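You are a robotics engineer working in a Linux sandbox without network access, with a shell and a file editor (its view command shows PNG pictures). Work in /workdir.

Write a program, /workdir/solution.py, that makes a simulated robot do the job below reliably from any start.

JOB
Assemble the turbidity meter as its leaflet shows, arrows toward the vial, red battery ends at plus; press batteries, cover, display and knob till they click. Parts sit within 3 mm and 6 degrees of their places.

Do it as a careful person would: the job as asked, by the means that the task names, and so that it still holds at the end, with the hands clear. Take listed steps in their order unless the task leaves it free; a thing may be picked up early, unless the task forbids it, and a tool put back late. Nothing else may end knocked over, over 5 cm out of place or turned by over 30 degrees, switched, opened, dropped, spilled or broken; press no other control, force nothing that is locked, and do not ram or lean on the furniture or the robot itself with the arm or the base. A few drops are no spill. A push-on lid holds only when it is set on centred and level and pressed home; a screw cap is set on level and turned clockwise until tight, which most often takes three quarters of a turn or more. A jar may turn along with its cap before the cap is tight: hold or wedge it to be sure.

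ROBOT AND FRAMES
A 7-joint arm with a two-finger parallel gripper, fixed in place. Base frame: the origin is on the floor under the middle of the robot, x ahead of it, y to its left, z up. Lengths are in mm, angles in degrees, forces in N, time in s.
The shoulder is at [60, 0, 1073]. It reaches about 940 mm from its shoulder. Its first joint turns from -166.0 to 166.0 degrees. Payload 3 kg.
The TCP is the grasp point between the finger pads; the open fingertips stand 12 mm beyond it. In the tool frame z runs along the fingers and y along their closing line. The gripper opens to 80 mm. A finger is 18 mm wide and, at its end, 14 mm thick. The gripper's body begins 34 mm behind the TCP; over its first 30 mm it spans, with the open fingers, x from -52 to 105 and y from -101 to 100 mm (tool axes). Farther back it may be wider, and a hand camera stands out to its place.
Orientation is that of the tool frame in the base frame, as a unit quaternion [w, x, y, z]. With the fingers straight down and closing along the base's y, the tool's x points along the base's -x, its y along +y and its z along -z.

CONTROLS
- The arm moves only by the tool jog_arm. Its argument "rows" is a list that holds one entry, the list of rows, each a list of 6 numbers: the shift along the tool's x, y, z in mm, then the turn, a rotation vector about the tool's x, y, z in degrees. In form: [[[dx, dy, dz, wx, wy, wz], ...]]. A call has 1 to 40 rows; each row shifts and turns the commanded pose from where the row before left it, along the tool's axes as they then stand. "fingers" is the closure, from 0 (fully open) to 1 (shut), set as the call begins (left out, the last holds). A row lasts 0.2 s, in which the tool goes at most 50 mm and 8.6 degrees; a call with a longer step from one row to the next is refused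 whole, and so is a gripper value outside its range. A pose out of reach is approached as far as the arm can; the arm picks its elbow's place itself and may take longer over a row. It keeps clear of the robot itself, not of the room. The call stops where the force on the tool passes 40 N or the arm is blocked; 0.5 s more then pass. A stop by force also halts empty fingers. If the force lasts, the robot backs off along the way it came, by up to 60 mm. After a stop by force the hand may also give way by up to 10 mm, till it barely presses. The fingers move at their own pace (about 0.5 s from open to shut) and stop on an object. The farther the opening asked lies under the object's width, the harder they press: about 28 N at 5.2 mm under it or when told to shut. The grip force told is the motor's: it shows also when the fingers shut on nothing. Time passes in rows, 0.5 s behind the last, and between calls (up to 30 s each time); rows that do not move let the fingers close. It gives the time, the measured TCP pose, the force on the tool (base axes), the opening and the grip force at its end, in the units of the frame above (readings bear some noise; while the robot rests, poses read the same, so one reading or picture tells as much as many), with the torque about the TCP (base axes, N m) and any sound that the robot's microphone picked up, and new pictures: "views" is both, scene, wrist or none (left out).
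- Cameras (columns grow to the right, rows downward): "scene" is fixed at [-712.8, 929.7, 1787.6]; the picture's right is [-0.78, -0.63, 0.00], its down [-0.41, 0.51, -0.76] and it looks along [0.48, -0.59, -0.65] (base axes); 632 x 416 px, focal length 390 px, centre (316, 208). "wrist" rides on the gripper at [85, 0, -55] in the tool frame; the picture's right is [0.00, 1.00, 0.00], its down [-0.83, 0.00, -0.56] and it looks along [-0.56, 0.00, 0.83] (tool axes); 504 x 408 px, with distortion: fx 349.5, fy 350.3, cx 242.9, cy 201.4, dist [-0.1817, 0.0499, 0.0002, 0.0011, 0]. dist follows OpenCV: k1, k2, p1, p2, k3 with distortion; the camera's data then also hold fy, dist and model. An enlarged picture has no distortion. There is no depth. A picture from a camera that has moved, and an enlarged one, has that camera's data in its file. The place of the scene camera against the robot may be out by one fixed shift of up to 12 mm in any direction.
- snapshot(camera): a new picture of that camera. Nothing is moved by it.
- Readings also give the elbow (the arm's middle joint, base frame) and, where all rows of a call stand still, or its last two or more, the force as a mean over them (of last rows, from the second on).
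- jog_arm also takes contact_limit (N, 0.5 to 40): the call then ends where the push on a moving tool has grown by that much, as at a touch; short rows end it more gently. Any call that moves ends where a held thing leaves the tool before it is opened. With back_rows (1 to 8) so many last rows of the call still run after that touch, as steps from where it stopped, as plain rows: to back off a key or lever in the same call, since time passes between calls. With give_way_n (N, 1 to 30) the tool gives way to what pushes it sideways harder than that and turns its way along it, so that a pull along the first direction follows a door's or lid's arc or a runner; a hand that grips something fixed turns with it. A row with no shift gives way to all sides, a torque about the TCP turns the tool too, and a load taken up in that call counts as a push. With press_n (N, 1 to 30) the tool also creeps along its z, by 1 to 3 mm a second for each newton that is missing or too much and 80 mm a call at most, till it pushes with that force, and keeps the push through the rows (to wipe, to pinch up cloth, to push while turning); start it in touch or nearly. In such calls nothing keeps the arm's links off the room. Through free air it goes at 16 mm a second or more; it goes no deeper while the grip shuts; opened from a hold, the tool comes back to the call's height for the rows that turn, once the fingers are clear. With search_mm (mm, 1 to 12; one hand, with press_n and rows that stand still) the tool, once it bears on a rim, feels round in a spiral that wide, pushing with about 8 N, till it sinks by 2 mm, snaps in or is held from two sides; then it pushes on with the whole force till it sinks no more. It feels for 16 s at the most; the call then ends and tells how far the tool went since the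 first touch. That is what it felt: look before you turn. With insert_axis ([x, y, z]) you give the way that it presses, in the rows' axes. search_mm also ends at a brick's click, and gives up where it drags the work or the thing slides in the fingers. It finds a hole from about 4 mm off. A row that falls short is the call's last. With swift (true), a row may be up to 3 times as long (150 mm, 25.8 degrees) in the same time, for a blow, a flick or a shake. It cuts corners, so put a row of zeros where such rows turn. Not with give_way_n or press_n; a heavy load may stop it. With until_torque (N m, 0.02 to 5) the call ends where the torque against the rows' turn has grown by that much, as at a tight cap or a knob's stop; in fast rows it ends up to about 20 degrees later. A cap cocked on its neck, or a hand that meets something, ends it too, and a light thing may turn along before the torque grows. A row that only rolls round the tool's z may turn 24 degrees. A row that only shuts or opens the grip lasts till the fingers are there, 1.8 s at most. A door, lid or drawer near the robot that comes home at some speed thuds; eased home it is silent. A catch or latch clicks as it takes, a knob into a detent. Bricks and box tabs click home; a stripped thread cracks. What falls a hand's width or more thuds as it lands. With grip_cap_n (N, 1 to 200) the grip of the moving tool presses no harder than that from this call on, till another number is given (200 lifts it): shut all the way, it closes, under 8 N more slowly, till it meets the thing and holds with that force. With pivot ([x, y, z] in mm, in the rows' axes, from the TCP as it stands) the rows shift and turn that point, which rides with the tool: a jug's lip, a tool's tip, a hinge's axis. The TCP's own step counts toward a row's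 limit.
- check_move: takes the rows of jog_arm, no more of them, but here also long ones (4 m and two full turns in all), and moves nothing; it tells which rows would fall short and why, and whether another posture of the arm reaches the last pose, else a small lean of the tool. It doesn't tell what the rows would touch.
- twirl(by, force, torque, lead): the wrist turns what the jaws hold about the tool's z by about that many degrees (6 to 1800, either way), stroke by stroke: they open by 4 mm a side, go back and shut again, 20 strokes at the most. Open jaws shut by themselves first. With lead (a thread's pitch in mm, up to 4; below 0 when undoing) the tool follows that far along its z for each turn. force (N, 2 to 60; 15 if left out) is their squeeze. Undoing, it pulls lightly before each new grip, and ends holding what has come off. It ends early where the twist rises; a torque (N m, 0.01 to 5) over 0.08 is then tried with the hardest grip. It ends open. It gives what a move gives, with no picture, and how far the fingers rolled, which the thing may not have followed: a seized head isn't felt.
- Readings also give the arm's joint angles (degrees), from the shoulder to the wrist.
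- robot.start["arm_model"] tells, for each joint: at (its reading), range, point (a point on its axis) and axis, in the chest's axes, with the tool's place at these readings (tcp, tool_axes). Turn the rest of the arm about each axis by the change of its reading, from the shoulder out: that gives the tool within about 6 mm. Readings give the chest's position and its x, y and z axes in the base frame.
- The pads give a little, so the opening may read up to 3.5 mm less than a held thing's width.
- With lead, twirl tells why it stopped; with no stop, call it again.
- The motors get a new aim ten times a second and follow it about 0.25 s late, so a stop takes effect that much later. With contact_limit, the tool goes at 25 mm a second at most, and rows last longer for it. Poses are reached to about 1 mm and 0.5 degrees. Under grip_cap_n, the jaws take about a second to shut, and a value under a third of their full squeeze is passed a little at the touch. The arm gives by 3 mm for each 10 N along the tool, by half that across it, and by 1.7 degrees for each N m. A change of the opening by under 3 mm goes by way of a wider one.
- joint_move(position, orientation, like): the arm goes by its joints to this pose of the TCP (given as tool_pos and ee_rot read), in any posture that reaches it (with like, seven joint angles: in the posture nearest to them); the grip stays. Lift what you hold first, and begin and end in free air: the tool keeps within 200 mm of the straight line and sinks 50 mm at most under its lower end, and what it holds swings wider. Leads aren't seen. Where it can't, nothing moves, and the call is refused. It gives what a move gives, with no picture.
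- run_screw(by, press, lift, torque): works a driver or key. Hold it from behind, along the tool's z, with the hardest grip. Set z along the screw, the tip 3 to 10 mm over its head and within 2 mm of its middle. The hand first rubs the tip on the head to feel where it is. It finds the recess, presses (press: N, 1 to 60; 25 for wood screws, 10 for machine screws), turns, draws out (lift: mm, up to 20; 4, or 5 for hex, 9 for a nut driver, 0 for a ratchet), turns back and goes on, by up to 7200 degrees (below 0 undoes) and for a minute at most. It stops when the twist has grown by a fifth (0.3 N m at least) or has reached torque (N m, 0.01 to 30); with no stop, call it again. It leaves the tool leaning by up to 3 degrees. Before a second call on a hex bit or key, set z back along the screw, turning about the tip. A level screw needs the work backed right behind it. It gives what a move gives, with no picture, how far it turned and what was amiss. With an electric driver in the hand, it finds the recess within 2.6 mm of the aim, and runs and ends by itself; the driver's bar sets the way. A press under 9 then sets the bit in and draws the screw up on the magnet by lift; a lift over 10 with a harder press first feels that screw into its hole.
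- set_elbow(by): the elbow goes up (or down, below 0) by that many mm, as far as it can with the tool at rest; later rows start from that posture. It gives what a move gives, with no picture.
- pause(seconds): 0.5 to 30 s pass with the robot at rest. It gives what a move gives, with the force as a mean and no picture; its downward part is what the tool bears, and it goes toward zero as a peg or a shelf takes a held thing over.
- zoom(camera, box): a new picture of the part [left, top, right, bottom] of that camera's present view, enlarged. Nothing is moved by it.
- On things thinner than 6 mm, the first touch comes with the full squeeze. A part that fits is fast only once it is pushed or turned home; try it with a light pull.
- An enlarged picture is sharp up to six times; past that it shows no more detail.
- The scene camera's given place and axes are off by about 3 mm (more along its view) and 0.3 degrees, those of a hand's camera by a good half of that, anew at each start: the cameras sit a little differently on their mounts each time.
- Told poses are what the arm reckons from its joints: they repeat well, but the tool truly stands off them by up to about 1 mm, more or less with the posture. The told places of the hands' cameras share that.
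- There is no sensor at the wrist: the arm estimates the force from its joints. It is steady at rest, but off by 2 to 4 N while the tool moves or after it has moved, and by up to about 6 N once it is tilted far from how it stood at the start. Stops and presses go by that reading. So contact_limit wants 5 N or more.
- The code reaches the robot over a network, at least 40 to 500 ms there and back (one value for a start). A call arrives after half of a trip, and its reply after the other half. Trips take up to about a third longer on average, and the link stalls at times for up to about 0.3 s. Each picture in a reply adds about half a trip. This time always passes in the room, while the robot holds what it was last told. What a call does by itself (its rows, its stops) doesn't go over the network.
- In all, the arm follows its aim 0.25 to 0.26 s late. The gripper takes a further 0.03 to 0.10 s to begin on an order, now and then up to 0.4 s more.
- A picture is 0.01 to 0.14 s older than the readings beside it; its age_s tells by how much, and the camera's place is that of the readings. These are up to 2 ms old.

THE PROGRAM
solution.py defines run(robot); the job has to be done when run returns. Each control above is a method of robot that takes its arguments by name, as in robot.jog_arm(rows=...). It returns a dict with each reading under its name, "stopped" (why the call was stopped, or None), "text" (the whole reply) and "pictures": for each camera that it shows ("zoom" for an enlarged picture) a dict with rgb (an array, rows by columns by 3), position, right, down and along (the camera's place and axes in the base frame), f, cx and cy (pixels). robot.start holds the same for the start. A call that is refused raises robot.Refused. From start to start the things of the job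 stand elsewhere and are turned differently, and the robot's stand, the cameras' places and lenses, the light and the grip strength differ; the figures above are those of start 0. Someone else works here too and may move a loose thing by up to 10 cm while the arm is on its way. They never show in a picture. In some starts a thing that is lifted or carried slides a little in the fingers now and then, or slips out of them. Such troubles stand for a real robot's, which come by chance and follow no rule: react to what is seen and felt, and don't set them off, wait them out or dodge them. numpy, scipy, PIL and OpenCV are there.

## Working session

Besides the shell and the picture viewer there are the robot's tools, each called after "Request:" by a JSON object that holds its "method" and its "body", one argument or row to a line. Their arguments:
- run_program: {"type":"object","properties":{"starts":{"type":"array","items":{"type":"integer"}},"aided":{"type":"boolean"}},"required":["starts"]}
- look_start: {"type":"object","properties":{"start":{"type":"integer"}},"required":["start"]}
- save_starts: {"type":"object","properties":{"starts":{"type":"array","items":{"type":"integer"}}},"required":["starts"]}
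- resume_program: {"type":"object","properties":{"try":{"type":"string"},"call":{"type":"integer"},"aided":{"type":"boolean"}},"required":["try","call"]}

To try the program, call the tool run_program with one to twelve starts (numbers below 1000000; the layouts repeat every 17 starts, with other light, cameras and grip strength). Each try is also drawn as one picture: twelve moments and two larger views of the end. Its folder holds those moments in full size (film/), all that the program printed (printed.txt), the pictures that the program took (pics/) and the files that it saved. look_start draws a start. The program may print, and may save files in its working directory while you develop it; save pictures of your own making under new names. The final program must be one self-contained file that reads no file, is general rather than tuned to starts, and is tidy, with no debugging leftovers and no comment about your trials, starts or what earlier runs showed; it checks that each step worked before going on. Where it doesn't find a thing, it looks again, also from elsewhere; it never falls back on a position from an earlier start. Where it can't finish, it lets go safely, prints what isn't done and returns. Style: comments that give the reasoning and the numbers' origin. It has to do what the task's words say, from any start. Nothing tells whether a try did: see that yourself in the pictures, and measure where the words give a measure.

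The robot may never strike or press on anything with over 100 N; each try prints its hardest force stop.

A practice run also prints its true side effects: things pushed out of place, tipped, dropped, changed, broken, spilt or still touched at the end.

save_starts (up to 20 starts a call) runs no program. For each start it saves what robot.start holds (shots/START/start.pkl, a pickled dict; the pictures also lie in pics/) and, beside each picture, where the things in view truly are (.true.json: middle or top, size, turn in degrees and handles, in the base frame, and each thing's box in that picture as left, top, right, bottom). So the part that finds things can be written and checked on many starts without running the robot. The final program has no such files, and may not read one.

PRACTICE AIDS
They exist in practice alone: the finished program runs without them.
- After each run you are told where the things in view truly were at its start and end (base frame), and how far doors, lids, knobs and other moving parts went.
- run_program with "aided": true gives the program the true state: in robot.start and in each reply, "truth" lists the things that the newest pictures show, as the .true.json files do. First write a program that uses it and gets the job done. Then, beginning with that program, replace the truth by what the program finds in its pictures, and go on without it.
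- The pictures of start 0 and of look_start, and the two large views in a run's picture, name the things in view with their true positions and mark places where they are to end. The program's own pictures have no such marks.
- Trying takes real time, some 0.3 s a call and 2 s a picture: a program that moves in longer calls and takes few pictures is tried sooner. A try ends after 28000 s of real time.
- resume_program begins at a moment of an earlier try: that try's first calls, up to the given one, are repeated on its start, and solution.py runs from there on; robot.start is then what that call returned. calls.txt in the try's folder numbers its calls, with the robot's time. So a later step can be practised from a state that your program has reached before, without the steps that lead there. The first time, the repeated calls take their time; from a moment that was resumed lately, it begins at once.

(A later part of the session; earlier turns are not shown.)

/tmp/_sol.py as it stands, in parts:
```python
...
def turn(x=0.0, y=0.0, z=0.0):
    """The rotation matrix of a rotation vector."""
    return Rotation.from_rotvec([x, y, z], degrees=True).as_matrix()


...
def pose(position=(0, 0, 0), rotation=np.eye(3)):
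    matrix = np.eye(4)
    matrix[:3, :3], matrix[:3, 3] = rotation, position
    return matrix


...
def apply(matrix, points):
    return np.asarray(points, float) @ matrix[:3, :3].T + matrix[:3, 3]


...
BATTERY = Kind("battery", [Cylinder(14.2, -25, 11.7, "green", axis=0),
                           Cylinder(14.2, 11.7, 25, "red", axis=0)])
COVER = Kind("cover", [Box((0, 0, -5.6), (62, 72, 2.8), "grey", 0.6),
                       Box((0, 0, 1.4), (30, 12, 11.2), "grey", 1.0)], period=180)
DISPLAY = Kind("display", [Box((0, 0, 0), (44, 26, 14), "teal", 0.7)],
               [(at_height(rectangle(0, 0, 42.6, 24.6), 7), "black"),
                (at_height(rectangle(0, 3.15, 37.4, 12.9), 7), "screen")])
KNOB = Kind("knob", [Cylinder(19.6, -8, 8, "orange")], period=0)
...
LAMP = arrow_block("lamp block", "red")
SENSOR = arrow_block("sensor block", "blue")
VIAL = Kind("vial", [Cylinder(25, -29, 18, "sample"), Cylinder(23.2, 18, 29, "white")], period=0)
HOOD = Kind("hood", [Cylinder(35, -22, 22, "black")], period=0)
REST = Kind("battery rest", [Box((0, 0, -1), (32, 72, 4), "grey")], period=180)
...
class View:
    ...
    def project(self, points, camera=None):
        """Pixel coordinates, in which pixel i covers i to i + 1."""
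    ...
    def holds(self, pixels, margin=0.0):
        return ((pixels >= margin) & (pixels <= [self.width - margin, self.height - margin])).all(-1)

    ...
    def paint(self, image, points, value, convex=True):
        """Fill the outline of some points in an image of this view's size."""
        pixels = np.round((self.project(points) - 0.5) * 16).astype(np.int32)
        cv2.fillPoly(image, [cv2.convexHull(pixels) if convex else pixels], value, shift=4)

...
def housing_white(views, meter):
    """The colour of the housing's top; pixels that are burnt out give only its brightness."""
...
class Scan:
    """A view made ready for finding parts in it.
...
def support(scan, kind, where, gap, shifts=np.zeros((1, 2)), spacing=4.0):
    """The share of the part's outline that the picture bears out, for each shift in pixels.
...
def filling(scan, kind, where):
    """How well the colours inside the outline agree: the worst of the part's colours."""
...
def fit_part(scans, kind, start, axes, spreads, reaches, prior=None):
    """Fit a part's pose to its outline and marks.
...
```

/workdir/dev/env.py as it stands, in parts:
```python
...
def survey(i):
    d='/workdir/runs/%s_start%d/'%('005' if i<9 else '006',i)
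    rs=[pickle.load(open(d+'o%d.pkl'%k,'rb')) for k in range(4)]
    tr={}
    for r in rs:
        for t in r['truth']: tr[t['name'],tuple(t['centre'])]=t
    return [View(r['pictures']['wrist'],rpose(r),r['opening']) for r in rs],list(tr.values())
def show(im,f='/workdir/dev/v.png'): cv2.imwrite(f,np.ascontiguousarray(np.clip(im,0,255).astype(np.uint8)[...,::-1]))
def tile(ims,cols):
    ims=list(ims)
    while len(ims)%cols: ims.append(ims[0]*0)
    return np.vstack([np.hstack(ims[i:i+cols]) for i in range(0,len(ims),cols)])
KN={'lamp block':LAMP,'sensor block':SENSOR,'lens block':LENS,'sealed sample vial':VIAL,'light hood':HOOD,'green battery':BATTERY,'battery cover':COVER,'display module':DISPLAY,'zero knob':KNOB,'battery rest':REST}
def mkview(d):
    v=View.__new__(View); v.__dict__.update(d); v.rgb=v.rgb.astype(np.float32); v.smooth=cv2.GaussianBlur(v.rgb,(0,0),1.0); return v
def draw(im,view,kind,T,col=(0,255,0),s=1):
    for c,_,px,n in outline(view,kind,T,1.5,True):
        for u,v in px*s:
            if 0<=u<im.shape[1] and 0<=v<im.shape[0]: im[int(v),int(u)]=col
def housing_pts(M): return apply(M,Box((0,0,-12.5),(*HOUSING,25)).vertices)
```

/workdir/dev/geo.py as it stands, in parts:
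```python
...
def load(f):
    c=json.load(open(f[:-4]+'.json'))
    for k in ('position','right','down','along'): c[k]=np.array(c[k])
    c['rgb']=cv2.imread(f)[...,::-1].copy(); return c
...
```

View /workdir/dev/v.png

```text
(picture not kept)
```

```bash
cd /workdir; ls src dev; cat > dev/t.py <<'E'
from env import *
cal=pickle.load(open('dev/cal10.pkl','rb'))
ims=[]
for i in (0,3,4,7,10):
    _,tr=survey(i)
    _,ds=pickle.load(open('runs/010_start%d/cal.pkl'%i,'rb'));vs=[mkview(d) for d in ds];M,mount=cal[i]
    for v in vs: v.camera=v.told@mount
    white=housing_white(vs[:6],M)
    errs=[]
    for v in vs[6:]:
        sc=Scan(v,white,[housing_pts(M)])
        for t in tr:
            k=KN.get(t['name'])
            if not k: continue
            T=pose(t['centre'],turn(z=t['yaw']))
            if not v.holds(v.project(apply(T,k.vertices)),3).all(): continue
            F=fit_part([sc],k,T,np.eye(3),(5,5,.01,.1,.1,10),(4,2.5,1.5))
            if k in (SENSOR,LAMP,COVER,HOOD,REST,BATTERY): errs.append(M[:3,:3].T@(F[:3,3]-T[:3,3]))
            if k in (KNOB,VIAL,DISPLAY) :
                u=v.project(T[:3,3]).astype(int);m=np.zeros(v.rgb.shape[:2],np.uint8)
                s=k.solids[-1]; v.paint(m,apply(F,s.vertices),1); m=cv2.erode(m,np.ones((7,7)))>0
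                print(i,k.name,'sup %.2f fill %.2f'%(support(sc,k,F,1.2,spacing=2.)[0],filling(sc,k,F)),np.percentile(sc.hsv[m],[10,50,90],axis=0).T.round(2).tolist() if k is not DISPLAY else '')
                if k is VIAL:
                    im=v.rgb.copy();draw(im,v,k,F);c=cv2.getRectSubPix(im,(110,110),(float(u[0]),float(u[1])));ims.append(cv2.resize(c[::-1,::-1],(330,330),interpolation=cv2.INTER_NEAREST))
    print(i,'offset in meter frame',np.mean(errs,0),np.std(errs,0))
show(tile(ims[:10],5))
E
python3 dev/t.py | sed 's/\(\.[0-9][0-9]\)[0-9]*/\1/g'
```

```text
dev:
cal.py
cal10.pkl
cal9.pkl
col.pkl
env.py
geo.py
lib0.py
m1.png
m2.png
meters.pkl
mont.py
ov.py
t.py
v.png
v1.png

src:
10_geometry.py
20_models.py
30_view.py
40_meter.py
50_parts.py
60_arm.py
0 display sup 0.81 fill 0.45 
0 display sup 0.86 fill 0.47 
0 knob sup 0.33 fill 0.73 [[22.88, 23.89, 24.08], [0.7, 0.71, 0.76], [0.64, 0.96, 0.97]]
0 vial sup 0.35 fill 0.52 [[219.98, 220.87, 222.77], [0.05, 0.1, 0.1], [0.72, 1.04, 1.08]]
0 knob sup 0.67 fill 0.80 [[22.7, 22.97, 23.44], [0.77, 0.78, 0.79], [0.6, 0.65, 0.65]]
0 vial sup 0.36 fill 0.46 [[219.58, 220.3, 222.33], [0.08, 0.12, 0.12], [0.72, 1.16, 1.18]]
0 offset in meter frame [-1.14  0.78  0.  ] [0.52 0.48 0.  ]
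3 display sup 0.71 fill 0.21 
3 knob sup 0.22 fill 0.72 [[23.08, 24.85, 26.12], [0.73, 0.76, 0.78], [0.65, 1.09, 1.16]]
3 display sup 0.91 fill 0.65 
3 knob sup 0.27 fill 0.72 [[22.48, 23.01, 24.09], [0.73, 0.76, 0.79], [0.45, 0.88, 0.99]]
3 vial sup 0.33 fill 0.62 [[217.41, 221.95, 226.93], [0.06, 0.07, 0.07], [0.81, 1.17, 1.22]]
3 vial sup 0.37 fill 0.67 [[216.44, 219.39, 222.46], [0.08, 0.09, 0.1], [0.83, 1.32, 1.34]]
3 offset in meter frame [ 0.38 -2.4   0.  ] [0.29 0.33 0.  ]
4 display sup 0.89 fill 0.57 
4 knob sup 0.36 fill 0.71 [[23.12, 25.74, 26.1], [0.71, 0.72, 0.78], [0.6, 1.11, 1.11]]
4 display sup 1.00 fill 0.86 
4 knob sup 0.54 fill 0.73 [[23.51, 24.52, 24.8], [0.73, 0.75, 0.8], [0.51, 0.97, 1.0]]
4 vial sup 0.41 fill 0.67 [[24.64, 31.52, 40.31], [0.01, 0.03, 0.03], [0.49, 0.5, 0.5]]
4 vial sup 0.26 fill 0.52 [[220.27, 222.09, 222.88], [0.09, 0.14, 0.14], [0.85, 1.29, 1.29]]
4 offset in meter frame [-0.37  1.32  0.  ] [0.26 0.31 0.  ]
7 display sup 1.00 fill 0.81 
7 vial sup 0.39 fill 0.58 [[217.82, 232.85, 256.23], [0.01, 0.03, 0.04], [0.62, 0.66, 0.68]]
7 display sup 0.92 fill 0.68 
7 vial sup 0.34 fill 0.50 [[218.85, 220.84, 222.43], [0.11, 0.12, 0.13], [0.93, 1.3, 1.32]]
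7 offset in meter frame [ 0.82 -1.71  0.  ] [0.61 0.42 0.  ]
10 display sup 0.82 fill 0.49 
10 knob sup 0.37 fill 0.71 [[21.65, 22.18, 22.76], [0.66, 0.68, 0.7], [0.8, 0.86, 0.88]]
10 display sup 1.00 fill 0.83 
10 vial sup 0.34 fill 0.62 [[218.69, 221.85, 224.24], [0.09, 0.1, 0.11], [0.72, 1.03, 1.06]]
10 vial sup 0.33 fill 0.57 [[218.89, 221.63, 224.0], [0.1, 0.1, 0.11], [0.69, 1.07, 1.12]]
10 offset in meter frame [1.69 0.28 0.  ] [0.49 0.54 0.  ]
```

View /workdir/dev/v.png

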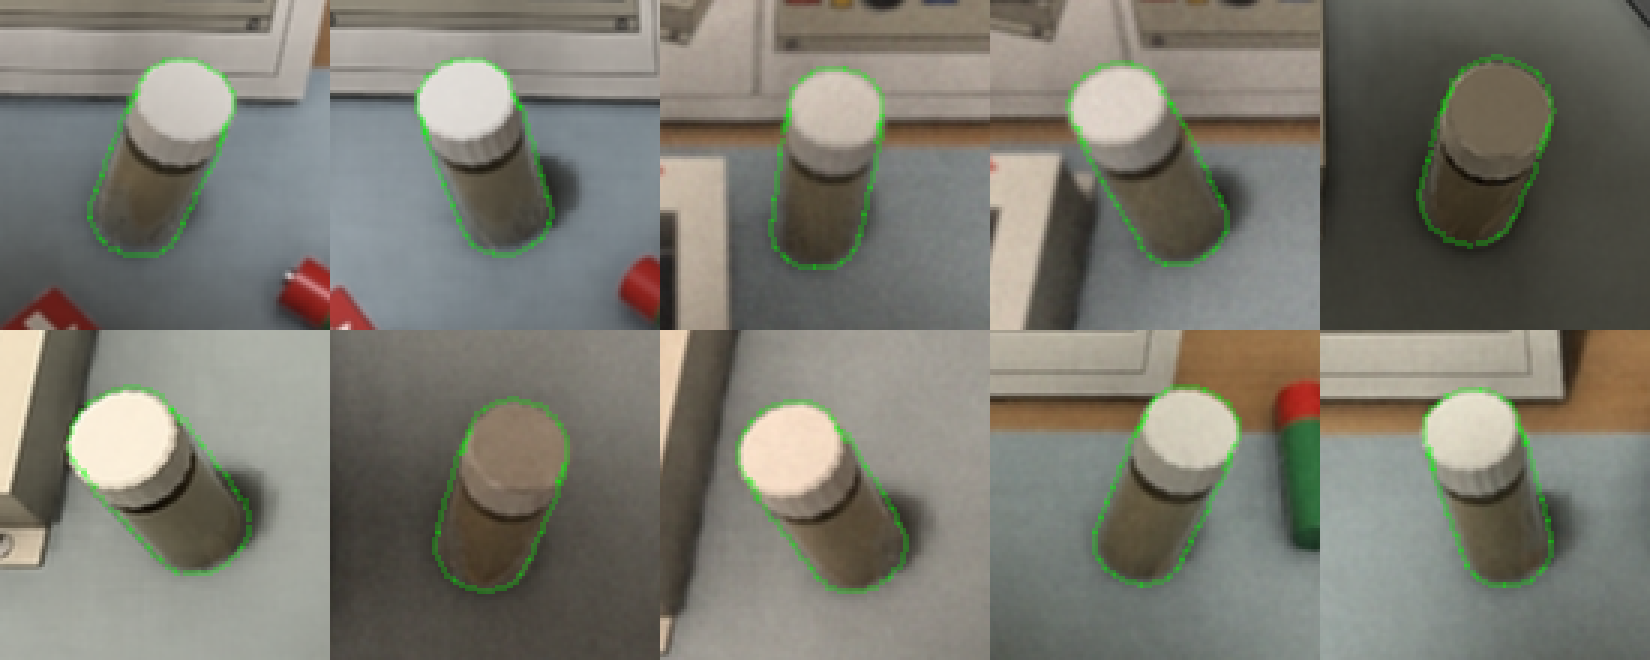

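```bash
cd /workdir; ls; ls src dev runs; wc -l src/*.py; cat src/10_geometry.py src/20_models.py
```

```text
dev
pics
runs
shots
solution.py
src
start0
dev:
cal.py
cal10.pkl
cal9.pkl
col.pkl
env.py
geo.py
lib0.py
m1.png
m2.png
meters.pkl
mont.py
ov.py
t.py
v.png
v1.png

runs:
002_start1
003_start0
004_start0
005_start0
005_start1
005_start2
005_start3
005_start4
005_start5
005_start6
005_start7
005_start8
006_start10
006_start11
006_start12
006_start13
006_start14
006_start15
006_start16
006_start9
007_start9
008_start9
009_start9
010_start0
010_start10
010_start3
010_start4
010_start7

src:
10_geometry.py
20_models.py
30_view.py
40_meter.py
50_parts.py
60_arm.py
  144 src/10_geometry.py
   55 src/20_models.py
   97 src/30_view.py
  117 src/40_meter.py
  308 src/50_parts.py
  106 src/60_arm.py
  827 total
"""Assemble the turbidity meter in the order of its leaflet.

The hand camera finds the meter, calibrates itself on the meter's sockets and maps the loose
parts. Each part is then measured close up, gripped where a collision model of the hand allows,
measured again in the fingers, lined up with its place, put in, pressed where it has to click,
and checked in a picture.

Lengths are in mm, angles in degrees, forces in N. Poses are 4 x 4 matrices in the robot's base
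frame unless a name says otherwise. The meter's frame has its origin in the middle of the
housing's top, x toward the battery bay, y toward the leaflet and z up. A part's frame has its
origin in the middle of the part and the meter's axes when the part is in place (the 90-degree
and the straight-through sensor are turned). All sizes were measured in enlarged pictures.
"""
import itertools
import math

import cv2
import numpy as np
from scipy.ndimage import map_coordinates
from scipy.optimize import least_squares
from scipy.spatial.transform import Rotation

# ---------------------------------------------------------------------------------------------
# Geometry
# ---------------------------------------------------------------------------------------------

UP = np.array([0.0, 0.0, 1.0])


def turn(x=0.0, y=0.0, z=0.0):
    """The rotation matrix of a rotation vector."""
    return Rotation.from_rotvec([x, y, z], degrees=True).as_matrix()


def turn_vector(rotation):
    return Rotation.from_matrix(rotation).as_rotvec(degrees=True)


def pose(position=(0, 0, 0), rotation=np.eye(3)):
    matrix = np.eye(4)
    matrix[:3, :3], matrix[:3, 3] = rotation, position
    return matrix


def inverse(matrix):
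    return pose(-matrix[:3, :3].T @ matrix[:3, 3], matrix[:3, :3].T)


def apply(matrix, points):
    return np.asarray(points, float) @ matrix[:3, :3].T + matrix[:3, 3]


def shifted(matrix, by):
    return pose(matrix[:3, 3] + by, matrix[:3, :3])


def raised(matrix, by):
    return shifted(matrix, UP * by)


def heading(vector):
    return math.degrees(math.atan2(vector[1], vector[0]))


def wrap(angle):
    return (angle + 180.0) % 360.0 - 180.0


def angle_between(a, b):
    cosine = np.dot(a, b) / (np.linalg.norm(a) * np.linalg.norm(b))
    return math.degrees(math.acos(np.clip(cosine, -1, 1)))


def rectangle(x, y, width, depth):
    """Corners, counterclockwise."""
    return np.array([[-1, -1], [1, -1], [1, 1], [-1, 1]]) * [width / 2, depth / 2] + [x, y]


def circle(x, y, diameter, count=48):
    angles = np.linspace(0, 2 * np.pi, count, endpoint=False)
    return np.c_[np.cos(angles), np.sin(angles)] * diameter / 2 + [x, y]


def at_height(outline, z):
    return np.c_[outline, np.full(len(outline), float(z))]


def along_outline(corners, spacing, lengths=None):
    """Evenly spaced points on a closed polygon, and the number of the side each lies on."""
    sides = np.roll(corners, -1, axis=0) - corners
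    lengths = np.linalg.norm(sides, axis=1) if lengths is None else lengths
    ends = np.cumsum(lengths)
    count = max(4, int(ends[-1] / spacing))
    places = (np.arange(count) + 0.5) * ends[-1] / count
    side = np.searchsorted(ends, places)
    share = 1 - (ends[side] - places) / lengths[side]
    return corners[side] + share[:, None] * sides[side], side


class Box:
    """A solid box. Its edges may be rounded, which draws its outline in a little."""

    def __init__(self, centre, size, colour=None, rounding=0.0):
        self.centre, self.half, self.colour = np.array(centre, float), np.array(size) / 2, colour
        signs = np.array(list(itertools.product((-1, 1), repeat=3)))
        ball = np.array([d for d in itertools.product((0, 1, 2), repeat=3) if any(d)], float)
        ball = np.unique(np.round(ball / np.linalg.norm(ball, axis=1)[:, None], 6), axis=0)
        corner = self.half - rounding + rounding * ball if rounding else self.half[None]
        self.vertices = (signs[:, None] * corner[None]).reshape(-1, 3) + self.centre

    def distance(self, points):
        """Signed distance from the surface."""
        over = np.abs(points - self.centre) - self.half
        return np.linalg.norm(np.maximum(over, 0), axis=-1) + np.minimum(over.max(axis=-1), 0)

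    def surface(self, spacing):
        lines = [np.linspace(-h, h, math.ceil(2 * h / spacing) + 1) for h in self.half]
        grid = np.stack(np.meshgrid(*lines), axis=-1).reshape(-1, 3)
        return grid[(np.abs(grid) > self.half - 1e-6).any(axis=1)] + self.centre


class Cylinder:
    """A solid cylinder that reaches from low to high along one of the axes."""

    def __init__(self, diameter, low, high, colour=None, axis=2):
        self.radius, self.low, self.high, self.colour = diameter / 2, low, high, colour
        self.axis = axis
        self.vertices = self.rings((low, high), 48)

    def rings(self, levels, count):
        points = np.vstack([at_height(circle(0, 0, 2 * self.radius, count), z) for z in levels])
        return np.roll(points, self.axis + 1, axis=1)

    def distance(self, points):
        local = np.roll(points, -self.axis - 1, axis=-1)
        radial = np.hypot(local[..., 0], local[..., 1]) - self.radius
        axial = np.maximum(self.low - local[..., 2], local[..., 2] - self.high)
        return (np.hypot(np.maximum(radial, 0), np.maximum(axial, 0))
                + np.minimum(np.maximum(radial, axial), 0))

    def surface(self, spacing):
        levels = np.linspace(self.low, self.high, math.ceil((self.high - self.low) / spacing) + 1)
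        return self.rings(levels, math.ceil(2 * np.pi * self.radius / spacing))


# ---------------------------------------------------------------------------------------------
# The meter and its parts
# ---------------------------------------------------------------------------------------------

HOUSING = (213.9, 96.8)
HOUSING_HEIGHT = 25.0
TABLE_HEIGHT = 740.0            # only the first guess; the height is fitted with the meter's pose
SOCKET_DEPTH = 18.0
# The openings in the housing's top. The sockets are 0.6 mm wider on each side than their parts.
OPENINGS = {
    "bay": rectangle(67.5, 0.0, 53.2, 62.6),
    "lens": rectangle(-64.6, -14.0, 13.2, 27.3),
    "lamp": rectangle(-89.85, -14.0, 23.25, 23.25),
    "side sensor": rectangle(-37.4, 23.3, 23.25, 23.25),
    "through sensor": rectangle(-0.1, -14.0, 23.25, 23.25),
    "vial": circle(-37.4, -14.0, 26.5),
}
HEADER = Box((-80.0, 28.5, 2.5), (24.0, 4.6, 5.0))      # takes the display
SHAFT = Box((9.0, 27.5, 4.0), (6.0, 6.0, 8.0))          # takes the knob
ARROW = np.array([[-8, -2.35], [0.2, -2.35], [0.2, -7.1], [9, 0], [0.2, 7.1], [0.2, 2.35],
                  [-8, 2.35]])


class Kind:
    """One kind of part: its convex solids and the marks printed on its top."""

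    def __init__(self, name, solids, marks=(), period=360):
        self.name, self.solids, self.marks = name, solids, marks
        self.period = period        # the turn about its z that leaves it the same; 0 if round
        self.vertices = np.vstack([solid.vertices for solid in solids])
        self.size = np.ptp(self.vertices, axis=0)
        self.colours = {solid.colour for solid in solids} - {None}


def arrow_block(name, colour):
    return Kind(name, [Box((0, 0, 0), (22, 22, 36), colour, 1.0)],
                [(at_height(ARROW, 18), "white")])


BATTERY = Kind("battery", [Cylinder(14.2, -25, 11.7, "green", axis=0),
                           Cylinder(14.2, 11.7, 25, "red", axis=0)])
COVER = Kind("cover", [Box((0, 0, -5.6), (62, 72, 2.8), "grey", 0.6),
                       Box((0, 0, 1.4), (30, 12, 11.2), "grey", 1.0)], period=180)
DISPLAY = Kind("display", [Box((0, 0, 0), (44, 26, 14), "teal", 0.7)],
               [(at_height(rectangle(0, 0, 42.6, 24.6), 7), "black"),
                (at_height(rectangle(0, 3.15, 37.4, 12.9), 7), "screen")])
KNOB = Kind("knob", [Cylinder(19.6, -8, 8, "orange")], period=0)
LENS = Kind("lens block", [Box((0, 0, 0), (12, 26, 36), "yellow", 1.0)], period=180)
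LAMP = arrow_block("lamp block", "red")
SENSOR = arrow_block("sensor block", "blue")
VIAL = Kind("vial", [Cylinder(25, -29, 18, "sample"), Cylinder(23.2, 18, 29, "white")], period=0)
HOOD = Kind("hood", [Cylinder(35, -22, 22, "black")], period=0)
REST = Kind("battery rest", [Box((0, 0, -1), (32, 72, 4), "grey")], period=180)
```

```bash
cd /workdir; cat src/30_view.py src/40_meter.py
```

```text
# ---------------------------------------------------------------------------------------------
# Pictures
# ---------------------------------------------------------------------------------------------


class View:
    """A picture of the hand camera with its projection."""

    def __init__(self, picture, tool=None, opening=80.0, mount=np.eye(4)):
        self.rgb = np.asarray(picture["rgb"], np.float32)
        self.height, self.width = self.rgb.shape[:2]
        axes = np.column_stack([picture[name] for name in ("right", "down", "along")])
        self.told = pose(picture["position"], Rotation.from_matrix(axes).as_matrix())
        self.camera = self.told @ mount         # mount: the camera's offset from its told place
        self.focal = np.array([picture["f"], picture.get("fy", picture["f"])], float)
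        self.centre = np.array([picture["cx"], picture["cy"]], float)
        self.distortion = np.array(picture.get("dist", np.zeros(5)), float)
        self.tool, self.opening = tool, opening
        self.smooth = cv2.GaussianBlur(self.rgb, (0, 0), 1.0)

    def project(self, points, camera=None):
        """Pixel coordinates, in which pixel i covers i to i + 1."""
        local = apply(inverse(self.camera if camera is None else camera), points)
        # The lens polynomial folds back far outside the picture, so the slope is limited.
        x, y = np.moveaxis(np.clip(local[..., :2] / np.maximum(local[..., 2:], 1), -1.5, 1.5), -1, 0)
        k1, k2, p1, p2, k3 = self.distortion
        r2 = x * x + y * y
        radial = 1 + r2 * (k1 + r2 * (k2 + r2 * k3))
        bent = np.stack([x * radial + 2 * p1 * x * y + p2 * (r2 + 2 * x * x),
                         y * radial + p1 * (r2 + 2 * y * y) + 2 * p2 * x * y], axis=-1)
        return bent * self.focal + self.centre

    def on_plane(self, pixels, z):
        """Where the rays of these pixels meet the level plane at height z."""
        flat = ((np.asarray(pixels, float) - self.centre) / self.focal).reshape(-1, 1, 2)
        flat = cv2.undistortPoints(flat, np.eye(3), self.distortion).reshape(-1, 2)
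        rays = np.c_[flat, np.ones(len(flat))] @ self.camera[:3, :3].T
        eye = self.camera[:3, 3]
        return eye + rays * ((z - eye[2]) / np.minimum(rays[:, 2:], -1e-3))

    def scale(self, point):
        """Pixels per mm at a point."""
        return self.focal[0] / max(apply(inverse(self.camera), point)[2], 1)

    def holds(self, pixels, margin=0.0):
        return ((pixels >= margin) & (pixels <= [self.width - margin, self.height - margin])).all(-1)

    def sample(self, image, pixels, order=1):
        where = [pixels[..., 1] - 0.5, pixels[..., 0] - 0.5]
        if image.ndim == 2:
            return map_coordinates(image, where, order=order, mode="nearest")
        return np.stack([self.sample(image[..., i], pixels, order) for i in range(3)], axis=-1)

    def paint(self, image, points, value, convex=True):
        """Fill the outline of some points in an image of this view's size."""
        pixels = np.round((self.project(points) - 0.5) * 16).astype(np.int32)
        cv2.fillPoly(image, [cv2.convexHull(pixels) if convex else pixels], value, shift=4)

    def mask(self, point_sets, grow=0):
        image = np.zeros((self.height, self.width), np.uint8)
        for points in point_sets:
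            self.paint(image, points, 1)
        grow = int(round(grow))
        return cv2.dilate(image, np.ones((2 * grow + 1,) * 2, np.uint8)) if grow else image

    def finger_mask(self, grow=3):
        return self.mask([apply(self.tool, piece) for piece in finger_pieces(self.opening)], grow)


def finger_pieces(opening):
    """Convex pieces that cover both fingers, in the tool frame.

    The tip is 18 mm wide, 14 mm thick and 19 mm long; above it the finger slants outward till
    its back stands 27 mm off the pad's face where it meets the body.
    """
    levels = ((12, 9, 0, 14.5), (-8, 9, 0, 15)), ((-8, 9.5, 6, 16), (-36, 11, 14, 28))
    return [np.array([[sx * half, side * (opening / 2 + y), z] for z, half, *ys in piece
                      for y in ys for sx in (-1, 1)]) for piece in levels for side in (-1, 1)]


def picture_normals(view, points, tangents):
    """Pixels of outline points, and unit normals to the right of the outline's direction."""
    pixels = view.project(points)
    way = view.project(points + 0.05 * tangents / np.linalg.norm(tangents, axis=1)[:, None]) - pixels
    return pixels, np.c_[way[:, 1], -way[:, 0]] / (np.linalg.norm(way, axis=1)[:, None] + 1e-9)


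def peak_offsets(strength, steps):
    """Where each row of strength peaks (between samples), its height, and whether it is inside."""
    rows, best = np.arange(len(strength)), strength.argmax(axis=1)
    inside = (best > 0) & (best < len(steps) - 1)
    best = np.clip(best, 1, len(steps) - 2)
    left, top, right = (strength[rows, best + i] for i in (-1, 0, 1))
    between = 0.5 * (left - right) / np.minimum(left - 2 * top + right, -1e-9)
    return steps[best] + np.clip(between, -1, 1) * (steps[1] - steps[0]), top, inside


# ---------------------------------------------------------------------------------------------
# Finding the meter
# ---------------------------------------------------------------------------------------------

SHOULDER = np.array([60.0, 0.0, 1073.0])


def spot_meter(view):
    """Match the pattern of dark openings in the light top against the picture, seen from above.

    Gives the correlation and the pose, good to about 3 mm and 2 degrees.
    """
    cell, z = 2.5, TABLE_HEIGHT + HOUSING_HEIGHT
    size = np.array(HOUSING) - 4
    pattern = np.ones((int(size[1] / cell), int(size[0] / cell)), np.float32)
    half = (np.array(pattern.shape[::-1]) - 1) / 2
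    for outline in (*OPENINGS.values(), rectangle(*HEADER.centre[:2], *2 * HEADER.half[:2])):
        cv2.fillPoly(pattern, [np.round((outline / cell + half) * 16).astype(np.int32)], 0, shift=4)
    pattern = cv2.GaussianBlur(pattern, (0, 0), 1.0)
    grey = np.sqrt(view.smooth.mean(axis=2))
    middle = view.on_plane([view.centre], z)[0]
    steps = np.arange(-200, 200) * cell
    grid = np.stack([*np.meshgrid(steps, steps), np.zeros((400, 400))], axis=-1)
    pixels = (view.project(grid + middle) - 0.5).astype(np.float32)
    above = cv2.remap(grey, pixels[..., 0], pixels[..., 1], cv2.INTER_LINEAR)
    # A little fixed noise keeps the correlation defined where the picture ends.
    above += np.random.default_rng(0).normal(0, 0.1, above.shape).astype(np.float32)
    best = (-1.0, None)
    for yaw in range(0, 360, 3):
        spin = cv2.getRotationMatrix2D((200, 200), yaw, 1)
        match = cv2.matchTemplate(cv2.warpAffine(above, spin, (400, 400), borderMode=cv2.BORDER_REFLECT),
                                  pattern, cv2.TM_CCOEFF_NORMED)
        _, score, _, corner = cv2.minMaxLoc(match)
        if score > best[0]:
            offset = (np.array(corner) + half - 200) * cell
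            best = (score, pose(middle + turn(z=yaw) @ [*offset, 0], turn(z=yaw)))
    return best


def meter_edges(names):
    """Points on the rims of these openings and of the housing, and directions that have the
    light top on their right when seen from above."""
    points, tangents = [], []
    outlines = [(OPENINGS[name], 2.0) for name in names] + [(rectangle(0, 0, *HOUSING)[::-1], 5.0)]
    for outline, spacing in outlines:
        on, side = along_outline(outline, spacing)
        away = np.linalg.norm(on[:, None] - outline[None], axis=2).min(axis=1)
        keep = (away > 1.5) | (len(outline) > 4)        # corners are blurred
        points.append(at_height(on, 0)[keep])
        tangents.append(at_height((np.roll(outline, -1, axis=0) - outline)[side], 0)[keep])
    return np.vstack(points), np.vstack(tangents)


def find_rims(view, points, tangents, reach, hidden):
    """Seek the step from dark to light within reach (mm) of each point.

    Gives the numbers of the points for which there is one, its pixel and its normal.
    """
    pixels, normals = picture_normals(view, points, tangents)
    normals = -normals                          # rows grow downward, which mirrors the picture
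    span = max(reach * view.scale(points.mean(axis=0)), 2.5)
    steps = np.arange(-span, span + 0.01, 0.5)
    line = pixels[:, None] + steps[None, :, None] * normals[:, None]
    grey = view.sample(view.smooth.mean(axis=2), line, order=3)
    offset, slope, inside = peak_offsets(np.gradient(grey, steps, axis=1), steps)
    # A true rim is a step of at least 2 % of the brightness for each pixel; shadows are softer.
    good = (inside & (slope > 0.02 * grey.max(axis=1)) & view.holds(line, 2).all(axis=1)
            & ~view.sample(hidden, line, order=0).any(axis=1))
    return np.flatnonzero(good), (pixels + offset[:, None] * normals)[good], normals[good]


def fit_meter(views, start, spreads, reaches, names=tuple(OPENINGS), covers=()):
    """Fit the meter's pose, and the camera's offset on its mount, to the rims in the views.

    spreads holds how far each may be off: the meter's x, y, z and yaw, the camera's place and
    its turn. covers are the vertices of things that may hide rims. Gives the pose, the further
    offset of the camera, the median miss in mm and the number of rim points that were used.
    """
    points, tangents = meter_edges(names)
    fixed = [apply(start, solid.vertices) for solid in (HEADER, SHAFT)]
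    hidden = [view.finger_mask(6) | view.mask([*fixed, *covers], 1.5 * view.scale(start[:3, 3]))
              for view in views]
    spreads = np.array([*spreads[:4], *[spreads[4]] * 3, *[spreads[5]] * 3])

    def unpack(x):
        x = x * spreads
        return pose(start[:3, 3] + x[:3], turn(z=x[3]) @ start[:3, :3]), pose(x[4:7], turn(*x[7:]))

    def misses(x, found):
        meter, mount = unpack(x)
        return np.concatenate([
            ((view.project(apply(meter, points[used]), camera @ mount) - pixels) * normals).sum(1)
            / view.scale(start[:3, 3]) for view, camera, (used, pixels, normals)
            in zip(views, cameras, found)])

    cameras, x = [view.camera for view in views], np.zeros(10)
    for reach in reaches:
        meter, mount = unpack(x)
        found = []
        for view, camera, mask in zip(views, cameras, hidden):
            view.camera = camera @ mount
            found.append(find_rims(view, apply(meter, points), tangents @ meter[:3, :3].T, reach, mask))
            view.camera = camera
        if sum(len(used) for used, _, _ in found) < 12:
            return start, np.eye(4), np.inf, 0
        # Neighbouring points share their errors, so each counts as good to 0.5 mm only.
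        soft = max(reach / 8, 0.1)
        x = least_squares(lambda x: np.r_[softened(misses(x, found), soft) / 0.5, x], x).x
    left = np.abs(misses(x, found))
    return *unpack(x), float(np.median(left)), len(left)


def softened(misses, scale):
    """Residuals whose squares grow only as a logarithm beyond scale, so that strays count little."""
    return np.sign(misses) * scale * np.sqrt(np.log1p((misses / scale) ** 2))
```

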